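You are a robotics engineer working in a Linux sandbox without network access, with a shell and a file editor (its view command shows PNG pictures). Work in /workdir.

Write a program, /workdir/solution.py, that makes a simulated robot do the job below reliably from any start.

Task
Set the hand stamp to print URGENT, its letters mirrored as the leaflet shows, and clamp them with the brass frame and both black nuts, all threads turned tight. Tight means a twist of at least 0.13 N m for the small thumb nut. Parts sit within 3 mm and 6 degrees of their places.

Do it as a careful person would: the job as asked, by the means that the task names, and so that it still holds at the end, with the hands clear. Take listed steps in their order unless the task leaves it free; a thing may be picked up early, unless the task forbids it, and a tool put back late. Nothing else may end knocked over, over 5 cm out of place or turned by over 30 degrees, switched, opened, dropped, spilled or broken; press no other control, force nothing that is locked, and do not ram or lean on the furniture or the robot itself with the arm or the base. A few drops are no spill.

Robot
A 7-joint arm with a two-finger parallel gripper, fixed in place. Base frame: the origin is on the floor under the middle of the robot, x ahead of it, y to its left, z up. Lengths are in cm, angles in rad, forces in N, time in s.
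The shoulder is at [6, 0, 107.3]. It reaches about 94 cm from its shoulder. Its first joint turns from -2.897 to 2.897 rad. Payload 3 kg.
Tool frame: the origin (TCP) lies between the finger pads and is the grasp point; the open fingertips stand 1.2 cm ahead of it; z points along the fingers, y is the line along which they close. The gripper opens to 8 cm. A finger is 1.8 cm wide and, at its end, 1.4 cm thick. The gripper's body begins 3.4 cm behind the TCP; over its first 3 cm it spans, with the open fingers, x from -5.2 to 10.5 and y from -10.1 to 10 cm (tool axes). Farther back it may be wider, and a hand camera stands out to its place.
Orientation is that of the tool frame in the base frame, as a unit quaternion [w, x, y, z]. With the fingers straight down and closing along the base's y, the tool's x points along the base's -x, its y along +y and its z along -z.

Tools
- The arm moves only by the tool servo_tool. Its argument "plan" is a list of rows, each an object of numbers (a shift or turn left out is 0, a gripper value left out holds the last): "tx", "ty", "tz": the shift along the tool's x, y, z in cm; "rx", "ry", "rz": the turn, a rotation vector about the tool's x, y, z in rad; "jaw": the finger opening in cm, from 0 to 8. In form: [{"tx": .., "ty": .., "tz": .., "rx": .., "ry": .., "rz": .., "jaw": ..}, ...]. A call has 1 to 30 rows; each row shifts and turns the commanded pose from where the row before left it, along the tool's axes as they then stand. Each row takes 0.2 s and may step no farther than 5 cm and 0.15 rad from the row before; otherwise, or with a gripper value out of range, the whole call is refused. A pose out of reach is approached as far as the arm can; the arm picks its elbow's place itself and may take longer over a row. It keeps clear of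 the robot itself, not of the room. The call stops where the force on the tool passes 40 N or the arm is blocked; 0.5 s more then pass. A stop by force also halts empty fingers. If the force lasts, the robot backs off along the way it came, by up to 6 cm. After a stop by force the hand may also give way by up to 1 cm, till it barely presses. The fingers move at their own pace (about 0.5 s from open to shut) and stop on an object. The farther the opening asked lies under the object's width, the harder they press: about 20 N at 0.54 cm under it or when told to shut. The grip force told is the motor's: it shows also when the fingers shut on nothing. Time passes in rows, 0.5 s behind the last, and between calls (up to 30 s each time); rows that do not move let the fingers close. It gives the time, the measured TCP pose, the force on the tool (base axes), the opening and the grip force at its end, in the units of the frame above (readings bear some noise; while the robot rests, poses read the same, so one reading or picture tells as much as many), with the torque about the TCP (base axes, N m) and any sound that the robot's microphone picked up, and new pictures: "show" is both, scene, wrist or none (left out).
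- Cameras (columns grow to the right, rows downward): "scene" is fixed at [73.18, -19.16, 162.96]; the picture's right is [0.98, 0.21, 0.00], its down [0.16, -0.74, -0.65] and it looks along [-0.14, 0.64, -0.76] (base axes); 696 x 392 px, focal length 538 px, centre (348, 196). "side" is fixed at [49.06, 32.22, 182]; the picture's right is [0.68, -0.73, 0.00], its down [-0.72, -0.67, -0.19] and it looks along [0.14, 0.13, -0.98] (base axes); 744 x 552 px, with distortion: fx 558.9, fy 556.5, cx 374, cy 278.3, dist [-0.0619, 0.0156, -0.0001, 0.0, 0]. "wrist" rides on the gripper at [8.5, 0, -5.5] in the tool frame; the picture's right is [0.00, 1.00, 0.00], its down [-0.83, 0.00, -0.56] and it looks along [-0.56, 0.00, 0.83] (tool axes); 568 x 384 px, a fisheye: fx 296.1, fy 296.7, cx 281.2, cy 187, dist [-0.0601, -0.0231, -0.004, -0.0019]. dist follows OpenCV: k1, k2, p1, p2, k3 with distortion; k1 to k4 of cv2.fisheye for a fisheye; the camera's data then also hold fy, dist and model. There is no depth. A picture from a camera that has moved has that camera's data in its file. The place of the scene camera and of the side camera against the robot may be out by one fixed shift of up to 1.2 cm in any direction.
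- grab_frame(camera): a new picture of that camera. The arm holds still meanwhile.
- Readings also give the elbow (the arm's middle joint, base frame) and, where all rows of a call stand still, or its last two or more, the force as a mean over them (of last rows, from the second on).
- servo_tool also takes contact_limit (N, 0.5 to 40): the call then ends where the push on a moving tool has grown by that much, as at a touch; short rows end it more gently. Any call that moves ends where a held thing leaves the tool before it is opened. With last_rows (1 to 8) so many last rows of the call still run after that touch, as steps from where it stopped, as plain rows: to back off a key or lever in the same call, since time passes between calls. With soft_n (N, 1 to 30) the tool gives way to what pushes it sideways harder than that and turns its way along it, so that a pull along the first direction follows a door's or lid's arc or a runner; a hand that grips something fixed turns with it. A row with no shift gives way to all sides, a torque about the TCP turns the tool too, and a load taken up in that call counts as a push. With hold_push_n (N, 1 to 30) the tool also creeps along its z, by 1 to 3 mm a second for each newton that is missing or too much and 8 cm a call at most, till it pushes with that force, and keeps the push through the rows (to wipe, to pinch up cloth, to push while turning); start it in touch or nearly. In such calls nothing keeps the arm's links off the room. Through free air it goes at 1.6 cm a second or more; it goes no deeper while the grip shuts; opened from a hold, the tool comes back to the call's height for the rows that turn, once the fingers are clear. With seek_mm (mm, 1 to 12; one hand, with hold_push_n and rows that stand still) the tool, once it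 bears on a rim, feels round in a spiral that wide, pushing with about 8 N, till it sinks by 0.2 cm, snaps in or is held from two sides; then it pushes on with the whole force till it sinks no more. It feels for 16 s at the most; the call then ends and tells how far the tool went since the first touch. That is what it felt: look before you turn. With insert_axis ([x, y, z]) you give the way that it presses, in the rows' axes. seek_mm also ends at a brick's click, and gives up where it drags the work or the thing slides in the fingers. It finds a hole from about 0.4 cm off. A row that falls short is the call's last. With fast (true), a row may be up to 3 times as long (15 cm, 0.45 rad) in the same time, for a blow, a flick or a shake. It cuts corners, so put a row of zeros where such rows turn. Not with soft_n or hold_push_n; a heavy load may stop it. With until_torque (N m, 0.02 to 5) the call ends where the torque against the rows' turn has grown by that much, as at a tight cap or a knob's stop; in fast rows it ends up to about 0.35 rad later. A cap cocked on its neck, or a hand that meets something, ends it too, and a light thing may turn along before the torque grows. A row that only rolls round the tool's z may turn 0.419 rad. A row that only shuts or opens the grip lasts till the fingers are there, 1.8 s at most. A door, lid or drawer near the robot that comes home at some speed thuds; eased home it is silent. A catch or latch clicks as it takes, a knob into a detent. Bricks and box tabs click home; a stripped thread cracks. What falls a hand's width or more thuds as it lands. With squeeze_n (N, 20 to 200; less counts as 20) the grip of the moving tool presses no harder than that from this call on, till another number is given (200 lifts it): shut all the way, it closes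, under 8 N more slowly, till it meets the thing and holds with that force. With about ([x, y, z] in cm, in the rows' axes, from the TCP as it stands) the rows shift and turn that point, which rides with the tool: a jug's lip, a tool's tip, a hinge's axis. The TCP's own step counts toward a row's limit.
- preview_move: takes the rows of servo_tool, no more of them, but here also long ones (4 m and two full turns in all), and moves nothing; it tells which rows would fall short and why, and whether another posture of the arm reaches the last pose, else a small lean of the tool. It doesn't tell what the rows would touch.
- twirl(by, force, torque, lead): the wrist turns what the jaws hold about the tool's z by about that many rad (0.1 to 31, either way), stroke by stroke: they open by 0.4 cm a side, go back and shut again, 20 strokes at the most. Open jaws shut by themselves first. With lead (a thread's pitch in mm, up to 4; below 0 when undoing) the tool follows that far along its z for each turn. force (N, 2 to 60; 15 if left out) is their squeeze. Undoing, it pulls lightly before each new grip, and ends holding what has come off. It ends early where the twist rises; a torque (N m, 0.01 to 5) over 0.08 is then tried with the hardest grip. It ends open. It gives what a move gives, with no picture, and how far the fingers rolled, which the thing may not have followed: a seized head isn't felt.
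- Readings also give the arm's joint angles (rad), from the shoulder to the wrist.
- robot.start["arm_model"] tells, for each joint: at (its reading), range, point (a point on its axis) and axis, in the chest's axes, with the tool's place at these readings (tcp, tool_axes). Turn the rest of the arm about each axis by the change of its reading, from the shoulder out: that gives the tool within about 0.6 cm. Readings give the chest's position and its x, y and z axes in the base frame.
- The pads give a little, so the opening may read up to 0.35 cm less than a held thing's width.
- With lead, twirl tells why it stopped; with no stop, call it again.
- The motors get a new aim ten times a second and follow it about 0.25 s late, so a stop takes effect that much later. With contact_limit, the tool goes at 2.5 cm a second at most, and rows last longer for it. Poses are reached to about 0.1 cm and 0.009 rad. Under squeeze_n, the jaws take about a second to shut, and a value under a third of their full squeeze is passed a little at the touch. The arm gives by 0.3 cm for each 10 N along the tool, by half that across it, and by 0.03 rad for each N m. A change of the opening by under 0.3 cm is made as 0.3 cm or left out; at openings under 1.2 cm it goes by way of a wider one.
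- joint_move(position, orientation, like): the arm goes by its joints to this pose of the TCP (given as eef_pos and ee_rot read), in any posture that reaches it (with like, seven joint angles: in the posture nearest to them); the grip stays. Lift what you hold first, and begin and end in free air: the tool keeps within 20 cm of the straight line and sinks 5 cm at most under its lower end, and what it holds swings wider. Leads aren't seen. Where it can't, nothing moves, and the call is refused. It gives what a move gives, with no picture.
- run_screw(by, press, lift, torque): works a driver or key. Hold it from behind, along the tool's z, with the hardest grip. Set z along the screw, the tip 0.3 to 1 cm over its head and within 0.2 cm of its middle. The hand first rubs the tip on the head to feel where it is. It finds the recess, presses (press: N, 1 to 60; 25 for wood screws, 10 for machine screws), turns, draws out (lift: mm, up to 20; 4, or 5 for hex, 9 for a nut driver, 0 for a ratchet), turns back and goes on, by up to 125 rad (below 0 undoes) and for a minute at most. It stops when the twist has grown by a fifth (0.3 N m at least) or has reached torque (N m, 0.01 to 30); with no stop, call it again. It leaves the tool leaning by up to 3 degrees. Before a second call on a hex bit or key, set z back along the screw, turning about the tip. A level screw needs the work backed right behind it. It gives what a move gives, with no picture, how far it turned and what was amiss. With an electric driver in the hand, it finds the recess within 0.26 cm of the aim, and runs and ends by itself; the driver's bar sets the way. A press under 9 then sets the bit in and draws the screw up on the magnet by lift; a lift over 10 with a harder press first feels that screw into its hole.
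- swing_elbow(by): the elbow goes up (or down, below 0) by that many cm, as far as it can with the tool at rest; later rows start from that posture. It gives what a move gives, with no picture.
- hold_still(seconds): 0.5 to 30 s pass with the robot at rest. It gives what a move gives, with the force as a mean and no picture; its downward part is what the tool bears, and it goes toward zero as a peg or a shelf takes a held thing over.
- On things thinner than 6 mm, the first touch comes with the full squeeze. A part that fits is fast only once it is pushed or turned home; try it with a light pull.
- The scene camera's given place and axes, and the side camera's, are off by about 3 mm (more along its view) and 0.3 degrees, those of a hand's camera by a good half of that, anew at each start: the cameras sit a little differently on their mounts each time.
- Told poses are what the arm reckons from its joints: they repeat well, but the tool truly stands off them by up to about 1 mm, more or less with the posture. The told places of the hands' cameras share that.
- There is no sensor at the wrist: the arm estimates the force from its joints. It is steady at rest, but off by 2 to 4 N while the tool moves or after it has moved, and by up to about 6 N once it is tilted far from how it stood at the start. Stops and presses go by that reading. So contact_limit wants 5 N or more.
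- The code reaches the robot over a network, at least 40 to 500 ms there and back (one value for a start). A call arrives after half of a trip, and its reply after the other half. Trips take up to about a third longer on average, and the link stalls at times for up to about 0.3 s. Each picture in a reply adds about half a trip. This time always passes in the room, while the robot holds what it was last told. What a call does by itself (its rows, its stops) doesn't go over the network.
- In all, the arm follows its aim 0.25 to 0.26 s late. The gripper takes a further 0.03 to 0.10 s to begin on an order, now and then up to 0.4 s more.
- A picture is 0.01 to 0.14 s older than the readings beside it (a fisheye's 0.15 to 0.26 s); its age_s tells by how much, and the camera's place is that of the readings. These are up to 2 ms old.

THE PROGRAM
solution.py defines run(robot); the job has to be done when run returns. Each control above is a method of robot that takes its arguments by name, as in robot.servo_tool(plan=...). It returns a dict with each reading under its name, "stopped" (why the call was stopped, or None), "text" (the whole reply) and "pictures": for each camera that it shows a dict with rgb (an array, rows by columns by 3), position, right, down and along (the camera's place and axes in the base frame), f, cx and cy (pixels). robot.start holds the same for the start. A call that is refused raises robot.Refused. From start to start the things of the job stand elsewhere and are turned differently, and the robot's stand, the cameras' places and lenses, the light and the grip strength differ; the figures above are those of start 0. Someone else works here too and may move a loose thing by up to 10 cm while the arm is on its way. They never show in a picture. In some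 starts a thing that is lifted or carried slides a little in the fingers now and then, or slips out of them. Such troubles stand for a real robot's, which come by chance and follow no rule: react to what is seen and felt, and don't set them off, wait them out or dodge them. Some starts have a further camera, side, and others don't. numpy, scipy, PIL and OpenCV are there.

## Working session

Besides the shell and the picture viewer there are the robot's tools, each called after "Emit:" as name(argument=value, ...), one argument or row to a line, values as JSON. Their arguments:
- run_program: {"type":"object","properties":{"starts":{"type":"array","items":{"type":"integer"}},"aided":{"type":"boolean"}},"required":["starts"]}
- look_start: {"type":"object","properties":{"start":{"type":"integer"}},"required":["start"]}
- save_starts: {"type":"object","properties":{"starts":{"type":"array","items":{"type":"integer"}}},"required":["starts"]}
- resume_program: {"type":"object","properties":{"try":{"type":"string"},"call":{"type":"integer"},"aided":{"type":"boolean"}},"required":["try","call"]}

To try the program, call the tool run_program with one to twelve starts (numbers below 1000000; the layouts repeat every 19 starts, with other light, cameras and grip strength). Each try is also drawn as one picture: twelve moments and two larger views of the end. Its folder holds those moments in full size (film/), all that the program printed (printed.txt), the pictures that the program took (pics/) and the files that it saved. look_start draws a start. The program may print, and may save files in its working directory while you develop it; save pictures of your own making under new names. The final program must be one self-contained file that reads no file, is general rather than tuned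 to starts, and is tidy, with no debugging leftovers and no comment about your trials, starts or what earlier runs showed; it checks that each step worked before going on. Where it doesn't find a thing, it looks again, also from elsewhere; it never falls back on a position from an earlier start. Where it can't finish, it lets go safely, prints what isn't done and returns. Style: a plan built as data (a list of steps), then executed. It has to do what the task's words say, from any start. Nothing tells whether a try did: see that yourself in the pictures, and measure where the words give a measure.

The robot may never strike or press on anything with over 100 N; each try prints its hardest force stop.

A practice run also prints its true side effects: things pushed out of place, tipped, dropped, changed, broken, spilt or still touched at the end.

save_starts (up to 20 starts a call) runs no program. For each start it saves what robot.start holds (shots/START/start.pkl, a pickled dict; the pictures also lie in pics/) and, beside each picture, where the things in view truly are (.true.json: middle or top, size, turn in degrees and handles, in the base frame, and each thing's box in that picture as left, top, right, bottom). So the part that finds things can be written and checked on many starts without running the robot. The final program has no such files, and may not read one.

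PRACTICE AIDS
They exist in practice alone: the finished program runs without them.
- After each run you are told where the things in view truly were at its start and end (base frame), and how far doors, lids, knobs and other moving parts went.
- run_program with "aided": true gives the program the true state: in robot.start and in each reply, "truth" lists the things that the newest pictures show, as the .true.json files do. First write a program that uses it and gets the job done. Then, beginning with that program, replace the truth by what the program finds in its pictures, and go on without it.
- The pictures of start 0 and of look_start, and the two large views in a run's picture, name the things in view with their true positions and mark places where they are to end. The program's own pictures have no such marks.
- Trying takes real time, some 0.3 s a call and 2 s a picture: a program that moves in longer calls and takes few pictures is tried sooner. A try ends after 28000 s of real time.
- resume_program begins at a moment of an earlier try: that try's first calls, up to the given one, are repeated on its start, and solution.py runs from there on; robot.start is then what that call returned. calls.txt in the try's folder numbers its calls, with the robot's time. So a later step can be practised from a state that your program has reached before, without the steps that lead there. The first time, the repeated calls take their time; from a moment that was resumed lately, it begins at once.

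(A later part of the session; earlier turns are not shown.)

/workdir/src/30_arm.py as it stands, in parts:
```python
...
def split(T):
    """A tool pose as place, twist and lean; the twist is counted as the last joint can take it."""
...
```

```bash
cd /workdir && cat src/40_find.py src/50_bench.py
```

```text
# ---------------------------------------------------------------- finding things

STENCIL_YAWS = np.arange(0, 360, 6) * DEG
GLYPH_HEIGHT = 2.35


def patches(mask, least):
    """The pixels (x, y) of each connected patch of a mask."""
    labels, _ = ndimage.label(mask, np.ones((3, 3)))
    for k, (rows, cols) in enumerate(ndimage.find_objects(labels), 1):
        y, x = np.nonzero(labels[rows, cols] == k)
        if len(x) >= least:
            yield np.c_[x + cols.start, y + rows.start]


def spots(view, mask, z, radii, reach):
    """The middles of the mask's patches that have one of these radii on the level plane at z."""
    for pixels in patches(mask, 12):
        middle, radius = cv2.minEnclosingCircle(np.float32(view.on_plane(pixels, z)[:, :2]))
        point = np.array([*middle, z])
        ray = view.place - point
        near = np.linalg.norm(ray) < min(reach, 2 * ray[2])
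        if near and radii[0] < radius < radii[1] and view.sees(grid(pose(point), 0.8, 0.8, 0.8)).all():
            yield point


def find_bars(view, tone, sign, z, span, window, count):
    """Likely poses of an 18.6 x 3.6 face at height z, with a window in it or none."""
    step = 0.3
    points = grid(at(*view.on_plane(view.centre - (0, 60), z)), span, span, step)
    image, seen = sign * view.sample(tone, view.project(points)), view.sees(points)
    image[~seen] = np.median(image[seen])
    yaws, scores = np.arange(0, 180, 4) * DEG, []
    for yaw in yaws:
        x, y, _ = np.abs(np.moveaxis(grid(at(yaw=-yaw), 11, 11, step), 2, 0))
        face = (x < 9.3) & (y < 1.8) & ~(window & (x < 5.3) & (y < 0.9))
        round_it = (x < 10.5) & (y < 2.8) & ~face
        scores.append(cv2.filter2D(image, -1, face / face.sum() - round_it / round_it.sum()))
    best, which = np.max(scores, 0), np.argmax(scores, 0)
    for _ in range(count):
        cell = np.unravel_index(np.argmax(best), best.shape)
        yield at(*points[cell], yaws[which[cell]])
        best[np.linalg.norm(points - points[cell], axis=-1) < 6] = -np.inf


def find_holder(view):
    """The holder's pose, or None."""
    guesses = find_bars(view, 'wood', -1, TABLE + HOLDER_HEIGHT, 50, False, 4)
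    fits = [fit([HOLDER_FACE], T, [view], FLAT, (8, 5, 3, 2)) for T in guesses]
    T, share = max(fits, key=lambda f: f[1])
    if share < 0.5:
        return None
    return T if T[:3, 1] @ (T[:3, 3] - SHOULDER) > 0 else T @ at(yaw=np.pi)


def find_frame(view, floor=TABLE):
    """The brass frame's pose, if it lies at a height or a little above; it may be cut off by the picture's edge."""
    for T in find_bars(view, 'brass', 1, floor + 1.5, 30, True, 2):
        T, share = fit(FRAME.outlines, T @ at(z=-0.4), [view], (1, 1, 1, 0.03, 0.05, 0.1), (10, 6, 3, 2))
        if share > 0.5 and -0.6 < T[2, 3] - floor < 3:
            yield FRAME, T
            return


def is_whole(view, kind, T):
    return kind is not FRAME or view.sees(put(T, [(x, y, FRAME_THICKNESS) for x, y in rectangle(9.3, 1.8)])).sum() >= 3


def find_nuts(view, floor=TABLE, spread=NUT.spread):
    """The poses of the nuts that lie flat at a height."""
    dark = view.over_table('wood') < -26
    if floor > TABLE:
        dark &= view.over_table('grey') < -25
    for point in spots(view, dark, floor + NUT_HEIGHT, (0.8, 1.7), 34):
        T, share = fit(NUT.outlines, at(*point[:2], floor), [view], spread)
        shows_hole = fit(NUT.outlines[1:], T, [view], NUT.spread, (2,))[1] > 0.6
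        if share > NUT.least_share and (shows_hole or floor > TABLE):
            yield NUT, T


def normalised(rows):
    rows = rows - rows.mean(-1, keepdims=True)
    return rows / (np.linalg.norm(rows, axis=-1, keepdims=True) + 1e-9)


@functools.cache
def stencils(kind):
    """A block's letter at each turn, as small pictures."""
    mask = cv2.GaussianBlur(np.float32(kind.outlines[0].mask), (0, 0), 10)
    pictures = []
    for yaw in STENCIL_YAWS:
        x, y, _ = np.int32(np.moveaxis(grid(at(yaw=-yaw), 1.2, 1.2, 0.1), 2, 0) * 100 + 200).clip(0, 399)
        pictures.append(mask[y, x].ravel())
    return normalised(np.array(pictures))


def read_letter(view, point, kinds):
    """How well, by which block and in which pose the red shape at a point is matched."""
    image = view.sample('red', view.project(grid(pose(point), 1.7, 1.7, 0.1)))
    windows = normalised(np.lib.stride_tricks.sliding_window_view(image, (25, 25)).reshape(11, 11, -1))
    scores = np.array([windows @ stencils(kind).T for kind in kinds])
    which, row, col, k = np.unravel_index(np.argmax(scores), scores.shape)
    offset = at((col - 5) * 0.1, (row - 5) * 0.1, -GLYPH_HEIGHT, STENCIL_YAWS[k])
    return scores.max(), kinds[which], pose(point) @ offset


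def find_letters(view):
    """The kinds and poses of the blocks that stand upright on the table."""
    for point in spots(view, view.over_table('red') > 22, TABLE + GLYPH_HEIGHT, (0.6, 1.5), 28):
        score, kind, T = read_letter(view, point, list(KINDS.values()))
        if score > 0.8:
            T, share = fit(kind.outlines, T, [view], FLAT, (4, 3, 2, 2))
            if share > kind.least_share:
                yield kind, T


def find_leaning(view, kind, floor):
    """The poses, the best first, in which a block may stand or lean on a stretch of floor."""
    points = grid(raised(floor, GLYPH_HEIGHT), 9, 1, 1).reshape(-1, 3)
    readings = sorted((read_letter(view, point, [kind]) for point in points[view.sees(points)]), key=lambda r: -r[0])
    fits = [fit(kind.outlines, T, [view], FREE, (5, 4, 3, 2, 2)) for score, _, T in readings[:6] if score > 0.5]
    return [(kind, T) for T, share in sorted(fits, key=lambda f: -f[1]) if share > 0.85]


def likeness(view, kind, points):
    """How much more like a part than like the table the points look: up to 1, and down to -1 for red."""
    uv, seen = view.project(points), view.sees(points)
    if seen.sum() < 50:
        return np.zeros(seen.shape, np.float32)
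    wood, pale = (tone - np.median(tone[seen]) for tone in (view.sample('wood', uv), view.sample('pale', uv)))
    return np.float32(seen * (np.clip(-wood / 40, 0, 1) if kind is NUT else np.clip(pale / 12, -1, 1) * (wood > -40)))


def silhouette(kind, T, eye, points):
    """What likeness would give for a fallen part at a pose."""
    hidden = [box.hides(eye, 2 * points - eye) for box in kind.boxes(T)]
    if kind.upright is NUT:
        return np.float32(np.any(hidden, 0))
    body = hidden[0] | hidden[1]
    faces_eye = kind.boxes(T)[2].local(eye)[2] > 0
    return np.float32(np.where(hidden[2] & (faces_eye | ~body), -0.6, body))


def match_fallen(view, kinds, point, yaws):
    """How well, by which way of lying and in which pose a fallen part explains what is seen over a point."""
    middle = point + (0, 0, 1.1)
    x, y, z = view.place - middle
    points = grid(at(*middle, np.arctan2(y, x)) @ pose(turn=(0, np.arctan2(np.hypot(x, y), z), 0)), 3.0, 3.0, 0.1)
    image = cv2.GaussianBlur(likeness(view, kinds[0].upright, points), (0, 0), 0.8)
    matches = []
    for kind, yaw in itertools.product(kinds, yaws):
        stencil = cv2.GaussianBlur(silhouette(kind, at(*point, yaw), view.place, points[8:-8, 8:-8]), (0, 0), 0.8)
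        _, score, _, (col, row) = cv2.minMaxLoc(cv2.matchTemplate(image, stencil, cv2.TM_CCOEFF_NORMED))
        matches.append((score, kind, yaw, points[row + 22, col + 22]))
    score, kind, yaw, seen = max(matches, key=lambda match: match[0])
    return score, kind, at(*view.on_plane(view.project(seen), middle[2])[:2], point[2], yaw)


# ---------------------------------------------------------------- the bench

CELL = 0.4
HAND_SKIN = np.vstack([box.skin(3) for box in HAND + STALK])
STAND_SKIN = np.vstack([box.skin(0.5) for box in STAND])


def leaflet_box(foot, width=LEAFLET_WIDTH):
    """The leaflet with the room behind it, from the middle of its foot."""
    return Box((-width / 2, width / 2), (0, 10), (-5, LEAFLET_HEIGHT), foot @ pose(turn=(-LEAFLET_LEAN, 0, 0)))


class Bench:
    """What the pictures have shown of the table and the things on it."""

    def __init__(self, holder):
        self.holder = holder
        self.parts = []
        self.map_frame = holder @ at(0, -6, -HOLDER_HEIGHT)
        self.cells = grid(self.map_frame, 46, 32, CELL)
        self.wood, self.paper = np.zeros((2, *self.cells.shape[:2]))
        self.leaflet = leaflet_box(holder @ at(0, 4, -HOLDER_HEIGHT), 70)
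        self.clutter = np.zeros((0, 3))
        self.leads = {}         # where a part of a kind was glimpsed or last held
        self.heading = 0.0      # of the part that was last set down

    def local(self, T):
        return inv(self.holder) @ T

    def on_table(self, x, y):
        return self.holder @ at(x, y, -HOLDER_HEIGHT)

    def boxes(self, parts):
        return [box for part in parts for box in part.kind.boxes(part.pose)]

    def loose(self, kind):
        return [part for part in self.parts if not part.fitted and kind in (part.kind, part.kind.upright)]

    def fitted(self):
        return [part for part in self.parts if part.fitted]

    def forget(self, part):
        self.parts = [other for other in self.parts if other is not part]

    def past_stand(self, view):
        return view.behind([box.moved(self.holder) for box in STAND] + self.boxes(self.fitted()))

    def chart(self, view):
        """Adds what a view shows of bare wood, clutter and the leaflet."""
        view = self.past_stand(view)
        seen = np.linalg.norm(self.cells - view.place, axis=-1) < 2.2 * (view.place[2] - TABLE)
        seen &= view.sees(self.cells)
        x, y, _ = np.moveaxis(put(inv(self.holder), self.cells), 2, 0)
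        front = seen & (np.abs(x) < 24) & (np.abs(y + 14) < 14)
        if front.sum() < 500:
            return
        wood, red = (ndimage.uniform_filter(view.sample(tone, view.project(self.cells)), 2) for tone in ('wood', 'red'))
        wood, red = wood - np.median(wood[front]), red - np.median(red[front])
        self.wood += seen & (np.abs(wood) < 14) & (np.abs(red) < 9)
        self.paper += seen & (wood < -22)
        unknown = ndimage.binary_opening(self.wood == 0, np.ones((6, 6))) & (np.abs(x) > 15) & (y > -29) & (y < 4)
        self.clutter = self.cells[::2, ::2][unknown[::2, ::2]] + (0, 0, 6.5)
        self.place_leaflet((np.abs(x) < 22) & (y > 2))

    def place_leaflet(self, allowed):
        """Looks for the line where the leaflet's paper meets the wood."""
        evidence = (self.paper - self.wood) / np.maximum(self.paper + self.wood, 1)
        best = 0.35
        for yaw in np.arange(-30, 31, 1.5) * DEG:
            x, y, _ = np.moveaxis(grid(at(yaw=-yaw), 24, 14, CELL), 2, 0)
            strip = (np.abs(x) < LEAFLET_WIDTH / 2 + 2) & (np.abs(y) < 1.6)
            paper = strip & (np.abs(x) < LEAFLET_WIDTH / 2) & (y > 0)
            kernel = (2.0 * paper - strip) / strip.sum()
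            score = allowed * cv2.filter2D(evidence, -1, kernel, borderType=cv2.BORDER_CONSTANT)
            if score.max() > best:
                best = score.max()
                self.leaflet = leaflet_box(at(*self.cells.reshape(-1, 3)[score.argmax()], yaw_of(self.map_frame) + yaw))

    def scan(self, view, with_frame=True):
        """Notes the loose parts that a view shows on the table."""
        view = self.past_stand(view).behind([self.leaflet])
        for kind, T in [*find_letters(view), *find_nuts(view), *(find_frame(view) if with_frame else ())]:
            distance = np.linalg.norm(view.place - T[:3, 3])
            known = [part for part in self.loose(kind) if kind is not NUT or apart(part.pose, T) < 1.5]
            if not is_whole(view, kind, T):
                self.leads[kind] = T[:3, 3]
            elif not known:
                self.parts.append(Part(kind, T, seen_from=distance))
                if kind is FRAME and T[2, 3] > TABLE + 0.6 * REST_HEIGHT and not self.loose(FRAME_REST):
                    self.parts.append(Part(FRAME_REST, level(T, TABLE)))
            elif distance < known[0].seen_from or apart(known[0].pose, T) > 0.8:
                known[0].kind, known[0].pose, known[0].seen_from = kind, T, distance

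    def scan_holder(self, view, kind):
        """Notes a part of a kind that lies astray on the holder."""
        for floor in (self.holder, raised(self.holder, 1.4)):
            found = (find_frame(view, floor[2, 3]) if kind is FRAME else
                     find_nuts(view, floor[2, 3], (1, 1, 1, 0, 0, 0)) if kind is NUT else
                     find_leaning(view, kind, floor))
            for _, T in found:
                over_holder = (np.abs(self.local(T)[:3, 3]) < (10, 2.6, 2.5)).all()
                known = any(apart(T, part.pose) < 1 for part in self.parts if kind is not FRAME)
                if over_holder and not known and is_whole(view, kind, T):
                    if kind is NUT:
                        T = level(T, min(self.holder[2, 3] + np.array(NUT_LEVELS), key=lambda z: abs(z - T[2, 3])))
                    self.parts.append(Part(kind, T))
                    return

    def past_all(self, view, skip=()):
        """A view without the places that the known things cover."""
        boxes = self.boxes(part for part in self.parts if part not in skip and part.kind is not FRAME_REST)
        return self.past_stand(view).behind([self.leaflet] + [box.grown(0.15) for box in boxes])

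    def strangers(self, view, kind):
        """Points of the table where an unknown thing lies that looks somewhat like a fallen part of a kind."""
        view, points = self.past_all(view), self.cells + (0, 0, 1.1)
        near = np.linalg.norm(points - view.place, axis=-1) < 1.7 * (view.place[2] - TABLE)
        near &= ndimage.binary_closing(self.wood > 0, np.ones((10, 10)))
        like = np.zeros(near.shape)
        like[near] = likeness(view, kind, points[near])
        blobs = [blob for blob in patches(ndimage.uniform_filter(like, 3) > 0.6, 3) if len(blob) < 90]
        matches = [match_fallen(view, fallen_kinds(kind), self.cells[blob[:, 1], blob[:, 0]].mean(0), STENCIL_YAWS[::3])
                   for blob in sorted(blobs, key=len, reverse=True)[:12]]
        points = [T[:3, 3] for score, _, T in sorted(matches, key=lambda match: -match[0]) if score > 0.5]
        return [point for point in points if not self.in_clutter(point)]

    def in_clutter(self, point):
        """Whether more of the table is covered about a point than a small part would cover."""
        about = np.linalg.norm((self.cells - point)[..., :2], axis=-1) < 4
        beside_stand = abs(put(inv(self.holder), point)[0]) > 15
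        return beside_stand and (self.wood[about] == 0).sum() * CELL ** 2 > 12

    def scan_fallen(self, view, kind, point):
        """Notes a part of a kind that has fallen over at a point; a nut's top is taken to face as it was set down."""
        yaws = self.heading + STENCIL_YAWS[:30] - np.pi / 2 if kind is NUT else STENCIL_YAWS
        score, lying, T = match_fallen(self.past_all(view), fallen_kinds(kind), point, yaws)
        if score > (0.85 if kind is NUT else 0.68):
            self.parts.append(Part(lying, T, seen_from=np.inf))

    def obstacles(self, skip=()):
        return np.vstack([put(self.holder, STAND_SKIN)]
                         + [put(part.pose, part.kind.skin) for part in self.parts if part not in skip])

    def clearance(self, T, gap, points, cargo=()):
        """How far the hand at a pose, with what it carries, stays from the points, the leaflet and the table."""
        skin = put(T, HAND_SKIN)
        least = min(self.leaflet.distance(skin).min() - 0.7, skin[:, 2].min() - TABLE - 0.3)
        points = (points - T[:3, 3]) @ T[:3, :3]
        for box in HAND + STALK + fingers(gap) + list(cargo):
            near = points[(np.abs(points - box.T[:3, 3]) < np.abs(box.T[:3, :3]) @ box.half + 1.5).all(1)]
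            least = min(least, box.distance(near).min(initial=1.5))
        return least

    def allows(self, T, gap, skip=(), margin=0.25):
        return within_reach(T) and self.clearance(T, gap, self.obstacles(skip)) > margin

    def overhang(self, T):
        """A price for the hand's reaching over clutter of unknown height."""
        points = put(inv(T), self.clutter)
        return min(3.0, 0.15 * sum((box.distance(points) < 0.7).sum() for box in HAND + STALK))

    def is_free(self, kind, T, skip):
        """Whether a part at this pose would stand on bare wood, with room round it."""
        x, y, _ = put(inv(self.map_frame) @ T, kind.skin[::7]).T
        bare = ndimage.distance_transform_edt(self.wood > 0) * CELL
        room = ndimage.map_coordinates(bare, [y / CELL + len(bare) // 2, x / CELL + bare.shape[1] // 2], order=0)
        others = self.obstacles(skip)
        return room.min() > 1.5 and min(box.distance(others).min() for box in kind.boxes(T)) > 2.5

    def ways(self, A, B, gap, cargo):
        """Clear ways from one tool pose to another, the lowest first."""
        points = np.vstack([self.obstacles(), self.clutter])

        def forward(T, depth):
            """The pose drawn in front of the holder."""
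            return self.holder @ at(y=min(0, -depth - self.local(T)[1, 3])) @ self.local(T)

        def clear(P, Q):
            upright = np.allclose(P[:2], Q[:2], atol=1e-6) and np.allclose(P[:3, :3], Q[:3, :3], atol=1e-6)
            return upright or all(stretch(T) < 71 and self.clearance(T, gap, points, cargo) > 0.3
                                  for T in between(P, Q, 1.5, 0.15))

        for height, depth in itertools.product((6, 8, 11, 15, 20, 26), (-20, 9, 17, 25)):
            ends = [raised(T, max(0, TABLE + height - T[2, 3])) for T in (A, B)]
            inner = [forward(T, depth) for T in ends]
            if cargo and depth > 0:
                inner[1:] = [raised(inner[1], TABLE + height - inner[1][2, 3]), inner[1]]
            elif cargo and abs(ends[1][2, 3] - ends[0][2, 3]) > 3:
                continue
            way = [A]
            for T in (ends[0], *inner, ends[1], B):
                if not np.allclose(T, way[-1], atol=0.02):
                    way.append(T)
            if all(clear(P, Q) for P, Q in zip(way, way[1:])):
                yield way[1:] or [B]
```

```bash
cd /workdir && cat src/[0-9]*.py > solution.py && python3 -c "import solution" && wc solution.py && awk 'length>120' solution.py | wc -l; (python3 -m pyflakes solution.py 2>&1 | head); grep -n "open(\|pickle\|truth" solution.py; cp solution.py final_v1.py
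```

```text
 1716 10253 79957 solution.py
0
python3.13: No module named pyflakes
```

Emit:
run_program(
  starts=[200,201,202,203,204,205,206,207,208,209],
)

```text
start 200: the program ran to its end; ended at 1325 s after 588 calls; force stops 0; side effects: none; picture: runs/062_start200/film.png
truly, at the start (base frame, cm): letter u block middle [64.3, 51.6, 75.2], turned 1.0 degrees; letter r block middle [66.3, 30.4, 75.2], turned 49.0 degrees; letter g block middle [71.3, 41.7, 75.2], turned -172.0 degrees; letter e block middle [59.0, 39.8, 75.2], turned -99.0 degrees; letter n block middle [62.5, 35.6, 75.2], turned 172.0 degrees; letter t block middle [55.6, 34.5, 75.2], turned 115.0 degrees; brass frame middle [78.6, 25.0, 75.6], turned -72.0 degrees; small thumb nut middle [68.1, 36.6, 74.5], turned 134.0 degrees; small thumb nut middle [69.7, 17.6, 74.5], turned 29.0 degrees; letter f block middle [55.0, 41.9, 75.2], turned -39.0 degrees; red tape gun middle [47.7, 66.7, 76.9], turned 55.0 degrees
truly, at the end (base frame, cm): letter u block middle [83.0, 43.6, 82.6], turned -45.0 degrees; letter r block middle [81.8, 44.8, 82.6], turned -45.0 degrees; letter g block middle [80.5, 46.1, 82.6], turned -45.0 degrees; letter e block middle [79.3, 47.3, 82.6], turned -45.0 degrees; letter n block middle [78.1, 48.5, 82.6], turned -45.0 degrees; letter t block middle [76.8, 49.8, 82.6], turned -45.0 degrees; brass frame middle [80.0, 46.6, 82.4], turned -45.0 degrees; small thumb nut middle [74.3, 52.3, 83.1], turned 95.0 degrees; small thumb nut middle [85.6, 41.0, 83.1], turned -8.0 degrees; stamp holder middle [80.0, 46.7, 79.5], turned -45.0 degrees; letter c block middle [64.4, 43.1, 75.2], turned -49.0 degrees; letter f block middle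 [55.0, 41.9, 75.2], turned -39.0 degrees; stamp leaflet middle [92.3, 63.7, 87.3], turned -56.0 degrees; frame rest middle [78.6, 25.0, 74.7], turned -72.0 degrees; red tape gun middle [47.7, 66.7, 76.9], turned 55.0 degrees; sender label middle [102.9, 24.0, 80.5], turned 45.0 degrees
truly, parts that move: white carton right bottom flap turns from 90 (shut) to 0 (open) degrees: -0 at the start, -0 to -0 on the way, -0 at the end
set the letter R: stopped in row 6: the held thing left the tool; the commanded pose is now the measured one
The nut stands still in the hardest grip and bears 0.39 N m.
The nut stands still in the hardest grip and bears 0.20 N m.
The stamp is set to URGENT and clamped.

start 201: the program ran to its end; ended at 248 s after 119 calls; force stops 0; side effects: none; picture: runs/062_start201/film.png
truly, at the start (base frame, cm): letter u block middle [50.4, 16.3, 75.2], turned 124.0 degrees; letter r block middle [49.8, 41.1, 75.2], turned 80.0 degrees; letter g block middle [59.9, 2.3, 75.2], turned -99.0 degrees; letter e block middle [39.0, 41.4, 75.2], turned 108.0 degrees; letter n block middle [39.9, 18.0, 75.2], turned -120.0 degrees; letter t block middle [62.9, 5.5, 75.2], turned 95.0 degrees; brass frame middle [56.5, 21.3, 75.6], turned -59.0 degrees; small thumb nut middle [46.9, 18.3, 74.5], turned -58.0 degrees; small thumb nut middle [62.2, 26.5, 74.5], turned -47.0 degrees; red tape gun middle [30.1, 56.1, 76.9], turned 55.0 degrees; letter f block middle [37.3, 31.3, 75.2], turned -39.0 degrees; letter c block middle [46.7, 32.5, 75.2], turned -49.0 degrees; stamp holder middle [62.2, 36.1, 79.5], turned -45.0 degrees
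truly, at the end (base frame, cm): letter u block middle [65.4, 32.9, 82.6], turned -45.0 degrees; letter r block middle [64.1, 34.2, 82.6], turned -45.0 degrees; letter g block middle [62.6, 35.7, 82.6], turned -45.0 degrees; letter e block middle [62.8, 28.1, 75.3], turned 55.0 degrees; letter n block middle [39.9, 18.0, 75.2], turned -120.0 degrees; letter t block middle [62.9, 5.5, 75.2], turned 95.0 degrees; brass frame middle [56.5, 21.3, 75.6], turned -59.0 degrees; small thumb nut middle [46.9, 18.3, 74.5], turned -58.0 degrees; small thumb nut middle [62.2, 26.2, 74.5], turned -48.0 degrees; stamp holder middle [62.2, 36.1, 79.5], turned -45.0 degrees; frame rest middle [56.5, 21.3, 74.7], turned -59.0 degrees; letter c block middle [46.7, 32.5, 75.2], turned -49.0 degrees; letter f block middle [37.3, 31.3, 75.2], turned -39.0 degrees; stamp leaflet middle [75.8, 49.6, 87.3], turned -59.0 degrees; sender label middle [85.2, 13.4, 80.5], turned 45.0 degrees; green seal middle [88.8, 8.9, 80.6], turned -45.0 degrees
truly, parts that move: white carton right wall turns from 90 (shut) to 0 (open) degrees: 2 at the start, 2 to 2 on the way, 2 at the end
set the letter E: stopped in row 11: the held thing left the tool; the commanded pose is now the measured one
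set the letter E: the hand has no room at the E on its side
set the letter E: the hand has no room at the E on its side
set the letter E: the hand has no room at the E on its side
set the letter E: the hand has no room at the E on its side
set the letter E: the hand has no room at the E on its side
Not done: set the letter E, set the letter N, set the letter T, lay on the brass frame, set on the left nut, run the left nut down, tighten the left nut, set on the right nut, run the right nut down, tighten the right nut, make sure that both nuts are tight, inspect the stamp

start 202: the program ran to its end; ended at 893 s after 404 calls; force stops 0; side effects: none; picture: runs/062_start202/film.png
truly, at the start (base frame, cm): letter u block middle [61.6, 31.4, 75.2], turned -162.0 degrees; letter r block middle [44.7, 33.4, 75.2], turned 27.0 degrees; letter g block middle [56.3, 34.2, 75.2], turned 151.0 degrees; letter e block middle [50.0, 41.2, 75.2], turned -14.0 degrees; letter n block middle [28.2, 45.9, 75.2], turned -122.0 degrees; letter t block middle [40.2, 31.5, 75.2], turned -32.0 degrees; brass frame middle [56.7, 25.5, 75.6], turned -45.0 degrees; small thumb nut middle [40.4, 38.7, 74.5], turned 101.0 degrees; small thumb nut middle [47.1, 58.5, 74.5], turned -119.0 degrees; letter f block middle [33.8, 41.9, 75.2], turned -39.0 degrees; letter c block middle [43.2, 43.1, 75.2], turned -49.0 degrees
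truly, at the end (base frame, cm): letter u block middle [61.8, 43.5, 82.6], turned -45.0 degrees; letter r block middle [60.6, 44.7, 82.6], turned -46.0 degrees; letter g block middle [59.3, 46.0, 82.6], turned -46.0 degrees; letter e block middle [58.1, 47.2, 82.6], turned -46.0 degrees; letter n block middle [56.9, 48.5, 82.6], turned -46.0 degrees; letter t block middle [55.6, 49.8, 82.6], turned -45.0 degrees; brass frame middle [58.7, 46.6, 82.4], turned -46.0 degrees; small thumb nut middle [64.3, 41.0, 83.1], turned 59.0 degrees; small thumb nut middle [53.1, 52.3, 83.1], turned -159.0 degrees; stamp holder middle [58.7, 46.7, 79.5], turned -45.0 degrees; letter c block middle [43.2, 43.1, 75.2], turned -49.0 degrees; stamp leaflet middle [74.2, 64.3, 87.3], turned -37.0 degrees; frame rest middle [56.7, 25.5, 74.7], turned -45.0 degrees; letter f block middle [33.8, 41.9, 75.2], turned -39.0 degrees; sender label middle [81.7, 24.0, 80.5], turned 45.0 degrees; green seal middle [85.3, 19.6, 80.6], turned -45.0 degrees
truly, parts that move: white carton right bottom flap turns from 90 (shut) to 0 (open) degrees: -0 at the start, -0 to -0 on the way, -0 at the end; white carton right wall turns from 90 (shut) to 0 (open) degrees: 2 at the start, 2 to 2 on the way, 2 at the end; white carton right top flap turns from 90 (shut) to 0 (open) degrees: -0 at the start, -0 to -0 on the way, -0 at the end
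lay on the brass frame: stopped in row 4: the held thing left the tool; the commanded pose is now the measured one
The nut stands still in the hardest grip and bears 0.42 N m.
The nut stands still in the hardest grip and bears 0.33 N m.
The stamp is set to URGENT and clamped.

start 203: the program ran to its end; ended at 1071 s after 472 calls; force stops 0; side effects: none; picture: runs/062_start203/film.png
truly, at the start (base frame, cm): letter u block middle [58.5, 42.0, 75.2], turned 32.0 degrees; letter r block middle [82.2, 25.0, 75.2], turned 113.0 degrees; letter g block middle [64.8, 33.2, 75.2], turned 82.0 degrees; letter e block middle [53.3, 46.6, 75.2], turned 83.0 degrees; letter n block middle [48.0, 29.0, 75.2], turned -25.0 degrees; letter t block middle [60.1, 49.0, 75.2], turned -2.0 degrees; brass frame middle [73.2, 21.6, 75.6], turned -45.0 degrees; small thumb nut middle [57.3, 21.2, 74.5], turned 52.0 degrees; small thumb nut middle [72.1, 11.3, 74.5], turned -80.0 degrees; letter f block middle [47.9, 34.8, 75.2], turned -39.0 degrees; red tape gun middle [40.7, 59.6, 76.9], turned 55.0 degrees; white carton right bottom flap middle [17.7, 68.6, 74.4], turned to -0.0 degrees (shut 90.0, open 0.0); letter c block middle [57.3, 36.0, 75.2], turned -49.0 degrees; white carton back bottom flap middle [14.9, 70.8, 75.1], turned to 0.0 degrees (shut 90.0, open 0.0)
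truly, at the end (base frame, cm): letter u block middle [76.0, 36.4, 82.6], turned -45.0 degrees; letter r block middle [74.8, 37.7, 82.6], turned -45.0 degrees; letter g block middle [73.5, 38.9, 82.6], turned -45.0 degrees; letter e block middle [72.3, 40.1, 82.6], turned -45.0 degrees; letter n block middle [71.1, 41.4, 82.6], turned -45.0 degrees; letter t block middle [69.8, 42.7, 82.6], turned -45.0 degrees; brass frame middle [72.9, 39.5, 82.4], turned -45.0 degrees; small thumb nut middle [67.3, 45.3, 83.1], turned 33.0 degrees; small thumb nut middle [78.5, 33.9, 83.1], turned -66.0 degrees; stamp holder middle [72.9, 39.6, 79.5], turned -45.0 degrees; stamp leaflet middle [85.5, 48.7, 87.3], turned -47.0 degrees; letter c block middle [57.3, 36.0, 75.2], turned -49.0 degrees; frame rest middle [73.2, 21.6, 74.7], turned -45.0 degrees; letter f block middle [47.9, 34.8, 75.2], turned -39.0 degrees; sender label middle [95.8, 16.9, 80.5], turned 45.0 degrees; green seal middle [99.5, 12.5, 80.6], turned -45.0 degrees
truly, parts that move: white carton right bottom flap turns from 90 (shut) to 0 (open) degrees: -0 at the start, -0 to -0 on the way, -0 at the end; white carton back bottom flap turns from 90 (shut) to 0 (open) degrees: 0 at the start, 0 to 0 on the way, 0 at the end; white carton right top flap turns from 90 (shut) to 0 (open) degrees: -0 at the start, -0 to -0 on the way, -0 at the end; white carton right wall turns from 90 (shut) to 0 (open) degrees: 2 at the start, 2 to 2 on the way, 2 at the end
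set the letter G: stopped in row 7: the held thing left the tool; the commanded pose is now the measured one
set on the left nut: stopped in row 6: the held thing left the tool; the commanded pose is now the measured one
The nut stands still in the hardest grip and bears 0.26 N m.
The nut stands still in the hardest grip and bears 0.28 N m.
The stamp is set to URGENT and clamped.

start 204: the program ran to its end; ended at 867 s after 396 calls; force stops 0; side effects: none; picture: runs/062_start204/film.png
truly, at the start (base frame, cm): letter u block middle [40.2, 49.4, 75.2], turned -45.0 degrees; letter r block middle [48.9, 55.3, 75.2], turned 110.0 degrees; letter g block middle [53.8, 46.2, 75.2], turned 75.0 degrees; letter e block middle [58.4, 22.7, 75.2], turned -180.0 degrees; letter n block middle [57.1, 61.0, 75.2], turned 104.0 degrees; letter t block middle [46.5, 45.8, 75.2], turned -80.0 degrees; brass frame middle [67.2, 26.8, 75.6], turned -49.0 degrees; small thumb nut middle [48.1, 31.0, 74.5], turned -11.0 degrees; small thumb nut middle [67.2, 12.7, 74.5], turned 39.0 degrees
truly, at the end (base frame, cm): letter u block middle [72.4, 40.0, 82.6], turned -45.0 degrees; letter r block middle [71.1, 41.2, 82.6], turned -45.0 degrees; letter g block middle [69.9, 42.5, 82.6], turned -45.0 degrees; letter e block middle [68.7, 43.7, 82.6], turned -45.0 degrees; letter n block middle [67.4, 45.0, 82.6], turned 135.0 degrees; letter t block middle [66.2, 46.3, 82.6], turned -45.0 degrees; brass frame middle [69.2, 43.1, 82.4], turned -45.0 degrees; small thumb nut middle [63.7, 48.8, 83.1], turned -40.0 degrees; small thumb nut middle [74.9, 37.5, 83.1], turned 6.0 degrees; stamp holder middle [69.3, 43.2, 79.5], turned -45.0 degrees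; frame rest middle [67.2, 26.8, 74.7], turned -49.0 degrees; letter c block middle [53.8, 39.5, 75.2], turned -49.0 degrees; stamp leaflet middle [79.5, 65.8, 87.3], turned -36.0 degrees; letter f block middle [44.4, 38.3, 75.2], turned -39.0 degrees; sender label middle [92.3, 20.4, 80.5], turned 45.0 degrees; green seal middle [95.9, 16.0, 80.6], turned -45.0 degrees
truly, parts that move: white carton right bottom flap turns from 90 (shut) to 0 (open) degrees: -0 at the start, -0 to -0 on the way, -0 at the end; white carton right wall turns from 90 (shut) to 0 (open) degrees: 2 at the start, 2 to 2 on the way, 2 at the end; white carton right top flap turns from 90 (shut) to 0 (open) degrees: -0 at the start, -0 to -0 on the way, -0 at the end
The nut stands still in the hardest grip and bears 0.24 N m.
The nut stands still in the hardest grip and bears 0.21 N m.
The stamp is set to URGENT and clamped.

start 205: the program ran to its end; ended at 827 s after 384 calls; force stops 0; side effects: none; picture: runs/062_start205/film.png
truly, at the start (base frame, cm): letter u block middle [41.9, 50.9, 75.2], turned -51.0 degrees; letter r block middle [55.9, 39.4, 75.2], turned -116.0 degrees; letter g block middle [44.3, 44.0, 75.2], turned 84.0 degrees; letter e block middle [47.3, 47.7, 75.2], turned -15.0 degrees; letter n block middle [57.5, 11.4, 75.2], turned 89.0 degrees; letter t block middle [32.7, 42.0, 75.2], turned -69.0 degrees; brass frame middle [55.1, 24.1, 75.6], turned -46.0 degrees; small thumb nut middle [69.0, 21.0, 74.5], turned -1.0 degrees; small thumb nut middle [44.7, 31.2, 74.5], turned -121.0 degrees; postcard middle [76.4, 4.2, 75.4], turned -45.0 degrees; frame rest middle [55.1, 24.1, 74.7], turned -46.0 degrees
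truly, at the end (base frame, cm): letter u block middle [65.3, 40.2, 82.6], turned -45.0 degrees; letter r block middle [64.1, 41.4, 82.6], turned -45.0 degrees; letter g block middle [62.8, 42.7, 82.6], turned -45.0 degrees; letter e block middle [61.6, 43.9, 82.6], turned -45.0 degrees; letter n block middle [60.4, 45.1, 82.6], turned 135.0 degrees; letter t block middle [59.1, 46.4, 82.6], turned -45.0 degrees; brass frame middle [62.3, 43.2, 82.4], turned -45.0 degrees; small thumb nut middle [67.9, 37.6, 83.1], turned -49.0 degrees; small thumb nut middle [56.6, 48.9, 83.1], turned -151.0 degrees; stamp holder middle [62.2, 43.2, 79.5], turned -45.0 degrees; stamp leaflet middle [71.8, 56.4, 87.3], turned -50.0 degrees; letter c block middle [46.7, 39.5, 75.2], turned -49.0 degrees; frame rest middle [55.1, 24.1, 74.7], turned -46.0 degrees; letter f block middle [37.3, 38.3, 75.2], turned -39.0 degrees; sender label middle [85.2, 20.4, 80.5], turned 45.0 degrees; green seal middle [88.8, 16.0, 80.6], turned -45.0 degrees
truly, parts that move: white carton right wall turns from 90 (shut) to 0 (open) degrees: 2 at the start, 2 to 2 on the way, 2 at the end; white carton right bottom flap turns from 90 (shut) to 0 (open) degrees: -0 at the start, -0 to -0 on the way, -0 at the end
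The nut stands still in the hardest grip and bears 0.26 N m.
The nut stands still in the hardest grip and bears 0.36 N m.
The stamp is set to URGENT and clamped.

start 206: the program ran to its end; ended at 886 s after 363 calls; force stops 0; side effects: none; picture: runs/062_start206/film.png
truly, at the start (base frame, cm): letter u block middle [41.7, 33.5, 75.2], turned 128.0 degrees; letter r block middle [45.2, 64.0, 75.2], turned -49.0 degrees; letter g block middle [53.8, 26.9, 75.2], turned 35.0 degrees; letter e block middle [53.4, 16.9, 75.2], turned 142.0 degrees; letter n block middle [41.8, 67.5, 75.2], turned 75.0 degrees; letter t block middle [35.1, 49.1, 75.2], turned -12.0 degrees; brass frame middle [54.7, 34.7, 75.6], turned -43.0 degrees; small thumb nut middle [45.3, 30.7, 74.5], turned 73.0 degrees; small thumb nut middle [46.0, 46.3, 74.5], turned 109.0 degrees; letter f block middle [30.3, 45.4, 75.2], turned -39.0 degrees
truly, at the end (base frame, cm): letter u block middle [58.2, 47.1, 82.6], turned -45.0 degrees; letter r block middle [57.0, 48.3, 82.6], turned -45.0 degrees; letter g block middle [55.7, 49.6, 82.6], turned -45.0 degrees; letter e block middle [54.5, 50.8, 82.6], turned -45.0 degrees; letter n block middle [53.3, 52.0, 82.6], turned 135.0 degrees; letter t block middle [52.0, 53.3, 82.6], turned -45.0 degrees; brass frame middle [55.1, 50.1, 82.4], turned -45.0 degrees; small thumb nut middle [60.7, 44.5, 83.1], turned 39.0 degrees; small thumb nut middle [49.5, 55.9, 83.1], turned 76.0 degrees; stamp holder middle [55.1, 50.2, 79.5], turned -45.0 degrees; frame rest middle [54.7, 34.7, 74.7], turned -43.0 degrees; letter c block middle [39.7, 46.6, 75.2], turned -49.0 degrees; stamp leaflet middle [62.5,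 75.2, 87.3], turned -43.0 degrees; letter f block middle [30.3, 45.4, 75.2], turned -39.0 degrees; sender label middle [78.1, 27.5, 80.5], turned 45.0 degrees; green seal middle [81.8, 23.1, 80.6], turned -45.0 degrees
truly, parts that move: white carton right top flap turns from 90 (shut) to 0 (open) degrees: -0 at the start, -0 to -0 on the way, -0 at the end; white carton right bottom flap turns from 90 (shut) to 0 (open) degrees: -0 at the start, -0 to -0 on the way, -0 at the end
The nut stands still in the hardest grip and bears 0.21 N m.
The nut stands still in the hardest grip and bears 0.21 N m.
The stamp is set to URGENT and clamped.

start 207: the program ran to its end; ended at 1235 s after 547 calls; force stops 0; side effects: none; picture: runs/062_start207/film.png
truly, at the start (base frame, cm): letter u block middle [53.2, 57.1, 75.2], turned -2.0 degrees; letter r block middle [57.1, 54.3, 75.2], turned -46.0 degrees; letter g block middle [59.9, 34.5, 75.2], turned 89.0 degrees; letter e block middle [75.6, 36.6, 75.2], turned 51.0 degrees; letter n block middle [67.3, 25.3, 75.2], turned -36.0 degrees; letter t block middle [53.9, 38.4, 75.2], turned -32.0 degrees; brass frame middle [73.0, 28.5, 75.6], turned -41.0 degrees; small thumb nut middle [66.4, 45.4, 74.5], turned 90.0 degrees; small thumb nut middle [72.1, 19.9, 74.5], turned -157.0 degrees
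truly, at the end (base frame, cm): letter u block middle [79.4, 47.1, 82.6], turned -45.0 degrees; letter r block middle [78.2, 48.3, 82.6], turned -45.0 degrees; letter g block middle [76.9, 49.6, 82.6], turned -45.0 degrees; letter e block middle [75.7, 50.8, 82.6], turned -45.0 degrees; letter n block middle [74.5, 52.1, 82.6], turned 135.0 degrees; letter t block middle [73.2, 53.4, 82.6], turned -45.0 degrees; brass frame middle [76.4, 50.1, 82.4], turned -45.0 degrees; small thumb nut middle [70.8, 55.9, 83.1], turned 59.0 degrees; small thumb nut middle [82.0, 44.5, 83.1], turned -177.0 degrees; stamp holder middle [76.4, 50.2, 79.5], turned -45.0 degrees; letter c block middle [60.9, 46.6, 75.2], turned -49.0 degrees; stamp leaflet middle [88.7, 59.9, 87.3], turned -50.0 degrees; letter f block middle [51.5, 45.4, 75.2], turned -39.0 degrees; frame rest middle [73.0, 28.5, 74.7], turned -41.0 degrees; red tape gun middle [44.2, 70.2, 76.9], turned 55.0 degrees; sender label middle [99.3, 27.5, 80.5], turned 45.0 degrees
truly, parts that move: white carton right wall turns from 90 (shut) to 0 (open) degrees: 2 at the start, 2 to 2 on the way, 2 at the end
The nut stands still in the hardest grip and bears 0.14 N m.
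The nut stands still in the hardest grip and bears 0.17 N m.
The stamp is set to URGENT and clamped.

start 208: the program ran to its end; ended at 789 s after 393 calls; force stops 0; side effects: none; picture: runs/062_start208/film.png
truly, at the start (base frame, cm): letter u block middle [44.3, 43.5, 75.2], turned 71.0 degrees; letter r block middle [57.2, 28.0, 75.2], turned 54.0 degrees; letter g block middle [31.7, 28.2, 75.2], turned -161.0 degrees; letter e block middle [51.5, 11.2, 75.2], turned 27.0 degrees; letter n block middle [31.6, 42.8, 75.2], turned -130.0 degrees; letter t block middle [63.1, 24.6, 75.2], turned -31.0 degrees; brass frame middle [57.4, 20.0, 75.6], turned -45.0 degrees; small thumb nut middle [50.7, 17.2, 74.5], turned -165.0 degrees; small thumb nut middle [38.3, 27.0, 74.5], turned 21.0 degrees; letter f block middle [33.8, 34.8, 75.2], turned -39.0 degrees; red tape gun middle [26.5, 59.6, 76.9], turned 55.0 degrees; letter c block middle [43.2, 36.0, 75.2], turned -49.0 degrees; white carton right bottom flap middle [3.5, 68.6, 74.4], turned to -0.0 degrees (shut 90.0, open 0.0); white carton back bottom flap middle [0.8, 70.8, 75.1], turned to 0.0 degrees (shut 90.0, open 0.0); white carton right wall middle [9.6, 74.6, 74.4], turned to 2.0 degrees (shut 90.0, open 0.0)
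truly, at the end (base frame, cm): letter u block middle [61.7, 36.5, 82.6], turned -45.0 degrees; letter r block middle [60.5, 37.8, 82.6], turned -45.0 degrees; letter g block middle [59.2, 39.1, 82.6], turned -45.0 degrees; letter e block middle [58.0, 40.3, 82.6], turned -45.0 degrees; letter n block middle [56.8, 41.5, 82.6], turned -45.0 degrees; letter t block middle [55.5, 42.8, 82.6], turned -46.0 degrees; brass frame middle [58.6, 39.7, 82.4], turned -46.0 degrees; small thumb nut middle [53.0, 45.3, 83.1], turned 162.0 degrees; small thumb nut middle [64.3, 33.9, 83.1], turned -5.0 degrees; stamp holder middle [58.7, 39.6, 79.5], turned -45.0 degrees; stamp leaflet middle [71.8, 52.7, 87.3], turned -58.0 degrees; letter c block middle [43.2, 36.0, 75.2], turned -49.0 degrees; frame rest middle [57.4, 20.0, 74.7], turned -45.0 degrees; letter f block middle [33.8, 34.8, 75.2], turned -39.0 degrees; red tape gun middle [26.5, 59.6, 76.9], turned 55.0 degrees; sender label middle [81.7, 16.9, 80.5], turned 45.0 degrees
truly, parts that move: white carton right bottom flap turns from 90 (shut) to 0 (open) degrees: -0 at the start, -0 to -0 on the way, -0 at the end; white carton back bottom flap turns from 90 (shut) to 0 (open) degrees: 0 at the start, 0 to 0 on the way, 0 at the end; white carton right wall turns from 90 (shut) to 0 (open) degrees: 2 at the start, 2 to 2 on the way, 2 at the end
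set the letter U: stopped in row 4: the held thing left the tool; the commanded pose is now the measured one
The nut stands still in the hardest grip and bears 0.32 N m.
The nut stands still in the hardest grip and bears 0.28 N m.
The stamp is set to URGENT and clamped.

start 209: the program ran to its end; ended at 1431 s after 554 calls; force stops 0; side effects: none; picture: runs/062_start209/film.png
truly, at the start (base frame, cm): letter u block middle [65.1, 45.1, 75.2], turned 155.0 degrees; letter r block middle [45.9, 49.6, 75.2], turned 140.0 degrees; letter g block middle [55.5, 48.9, 75.2], turned 40.0 degrees; letter e block middle [63.8, 28.1, 75.2], turned 162.0 degrees; letter n block middle [59.7, 36.6, 75.2], turned 71.0 degrees; letter t block middle [67.2, 35.5, 75.2], turned -169.0 degrees; brass frame middle [79.7, 33.0, 75.6], turned -50.0 degrees; small thumb nut middle [72.3, 43.6, 74.5], turned 110.0 degrees; small thumb nut middle [68.0, 26.3, 74.5], turned 72.0 degrees
truly, at the end (base frame, cm): letter u block middle [79.5, 47.0, 82.6], turned -45.0 degrees; letter r block middle [78.2, 48.3, 82.6], turned -45.0 degrees; letter g block middle [76.9, 49.6, 82.6], turned -45.0 degrees; letter e block middle [75.7, 50.8, 82.6], turned -45.0 degrees; letter n block middle [74.5, 52.0, 82.6], turned 135.0 degrees; letter t block middle [73.3, 53.3, 82.6], turned -45.0 degrees; brass frame middle [76.5, 50.1, 82.4], turned -45.0 degrees; small thumb nut middle [70.8, 55.9, 83.1], turned 56.0 degrees; small thumb nut middle [82.0, 44.5, 83.1], turned 35.0 degrees; stamp holder middle [76.4, 50.2, 79.5], turned -45.0 degrees; letter c block middle [60.9, 46.6, 75.2], turned -49.0 degrees; letter f block middle [51.5, 45.4, 75.2],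 turned -39.0 degrees; frame rest middle [78.6, 30.6, 74.7], turned -30.0 degrees; stamp leaflet middle [90.9, 71.1, 87.3], turned -53.0 degrees; red tape gun middle [44.2, 70.2, 76.9], turned 55.0 degrees; sender label middle [99.3, 27.5, 80.5], turned 45.0 degrees
truly, parts that move: white carton right bottom flap turns from 90 (shut) to 0 (open) degrees: -0 at the start, -0 to -0 on the way, -0 at the end; white carton right wall turns from 90 (shut) to 0 (open) degrees: 2 at the start, 2 to 2 on the way, 2 at the end
lay on the brass frame: stopped in row 16: the held thing left the tool; the commanded pose is now the measured one
The nut stands still in the hardest grip and bears 0.18 N m.
The nut stands still in the hardest grip and bears 0.24 N m.
The stamp is set to URGENT and clamped.
```

View /workdir/runs/062_start201/film.png

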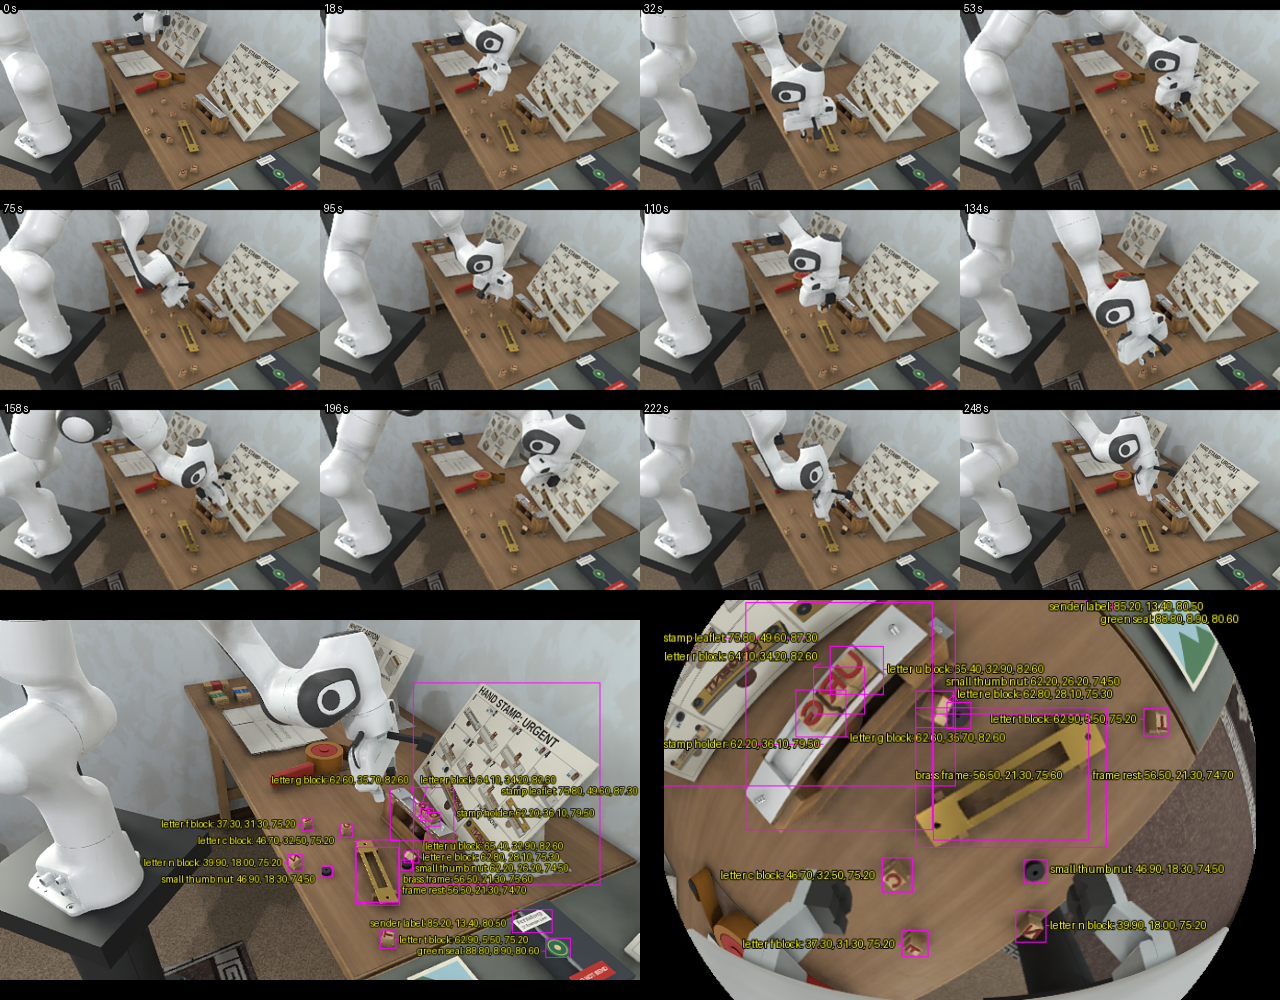

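```bash
cd /workdir; ls runs/062_start209 runs/062_start209/film; ls runs/062_start209/pics | wc -l; grep -n "left the tool" runs/062_start209/calls.txt | cut -c1-200; head -5 runs/062_start209/calls.txt | cut -c1-250; ls runs/062_start209/pics | tr '\n' ' ' | cut -c1-1500
```

```text
runs/062_start209:
calls.txt
film
film.png
pics
printed.txt
solution.py

runs/062_start209/film:
00_0s.png
01_44s.png
02_99s.png
03_151s.png
04_223s.png
05_315s.png
06_488s.png
07_682s.png
08_847s.png
09_993s.png
10_1228s.png
11_1431s.png
124
1 2.6 s servo_tool
2 3.7 s servo_tool
3 4.8 s preview_move
4 11.7 s servo_tool
5 13.0 s servo_tool
000_scene.json 000_scene.png 000_side.json 000_side.png 000_wrist.json 000_wrist.png 002_wrist.json 002_wrist.png 007_wrist.json 007_wrist.png 011_wrist.json 011_wrist.png 014_wrist.json 014_wrist.png 018_wrist.json 018_wrist.png 022_wrist.json 022_wrist.png 026_wrist.json 026_wrist.png 030_wrist.json 030_wrist.png 035_wrist.json 035_wrist.png 043_wrist.json 043_wrist.png 047_wrist.json 047_wrist.png 054_wrist.json 054_wrist.png 064_wrist.json 064_wrist.png 068_wrist.json 068_wrist.png 072_wrist.json 072_wrist.png 078_wrist.json 078_wrist.png 090_wrist.json 090_wrist.png 095_wrist.json 095_wrist.png 099_wrist.json 099_wrist.png 107_wrist.json 107_wrist.png 118_wrist.json 118_wrist.png 122_wrist.json 122_wrist.png 125_wrist.json 125_wrist.png 131_wrist.json 131_wrist.png 142_wrist.json 142_wrist.png 145_wrist.json 145_wrist.png 149_wrist.json 149_wrist.png 154_wrist.json 154_wrist.png 161_wrist.json 161_wrist.png 165_wrist.json 165_wrist.png 168_wrist.json 168_wrist.png 174_wrist.json 174_wrist.png 185_wrist.json 185_wrist.png 188_wrist.json 188_wrist.png 191_wrist.json 191_wrist.png 200_wrist.json 200_wrist.png 203_wrist.json 203_wrist.png 206_wrist.json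 206_wrist.png 211_wrist.json 211_wrist.png 213_wrist.json 213_wrist.png 222_wrist.json 222_wrist.png 225_wrist.json 225_wrist.png 228_wrist.json 228_wrist.png 231_wrist.json 231_wrist.png 236_wrist.json 236_wrist.png 243_wrist.json 243_wrist.png 249_wrist.json 249_wrist.png 257_wrist.json 257_wrist.png 261_wrist.json 261_wris
```

```bash
cd /workdir && python3 - <<'EOF'
import cv2,glob,numpy as np
fs=sorted(glob.glob('runs/062_start209/pics/*_wrist.png'))
idx=[f for f in fs if 160<=int(f.split('/')[-1][:3])<=245]
print([f.split('/')[-1][:3] for f in idx])
ims=[]
for f in idx[:16]:
    im=cv2.resize(cv2.imread(f),None,fx=0.62,fy=0.62); cv2.putText(im,f.split('/')[-1][:3],(5,20),0,0.7,(0,255,255),2); ims.append(im)
while len(ims)%4: ims.append(ims[0]*0)
cv2.imwrite('v/a.png',np.vstack([np.hstack(ims[i:i+4]) for i in range(0,len(ims),4)]))
EOF
```

```text
['161', '165', '168', '174', '185', '188', '191', '200', '203', '206', '211', '213', '222', '225', '228', '231', '236', '243']
```

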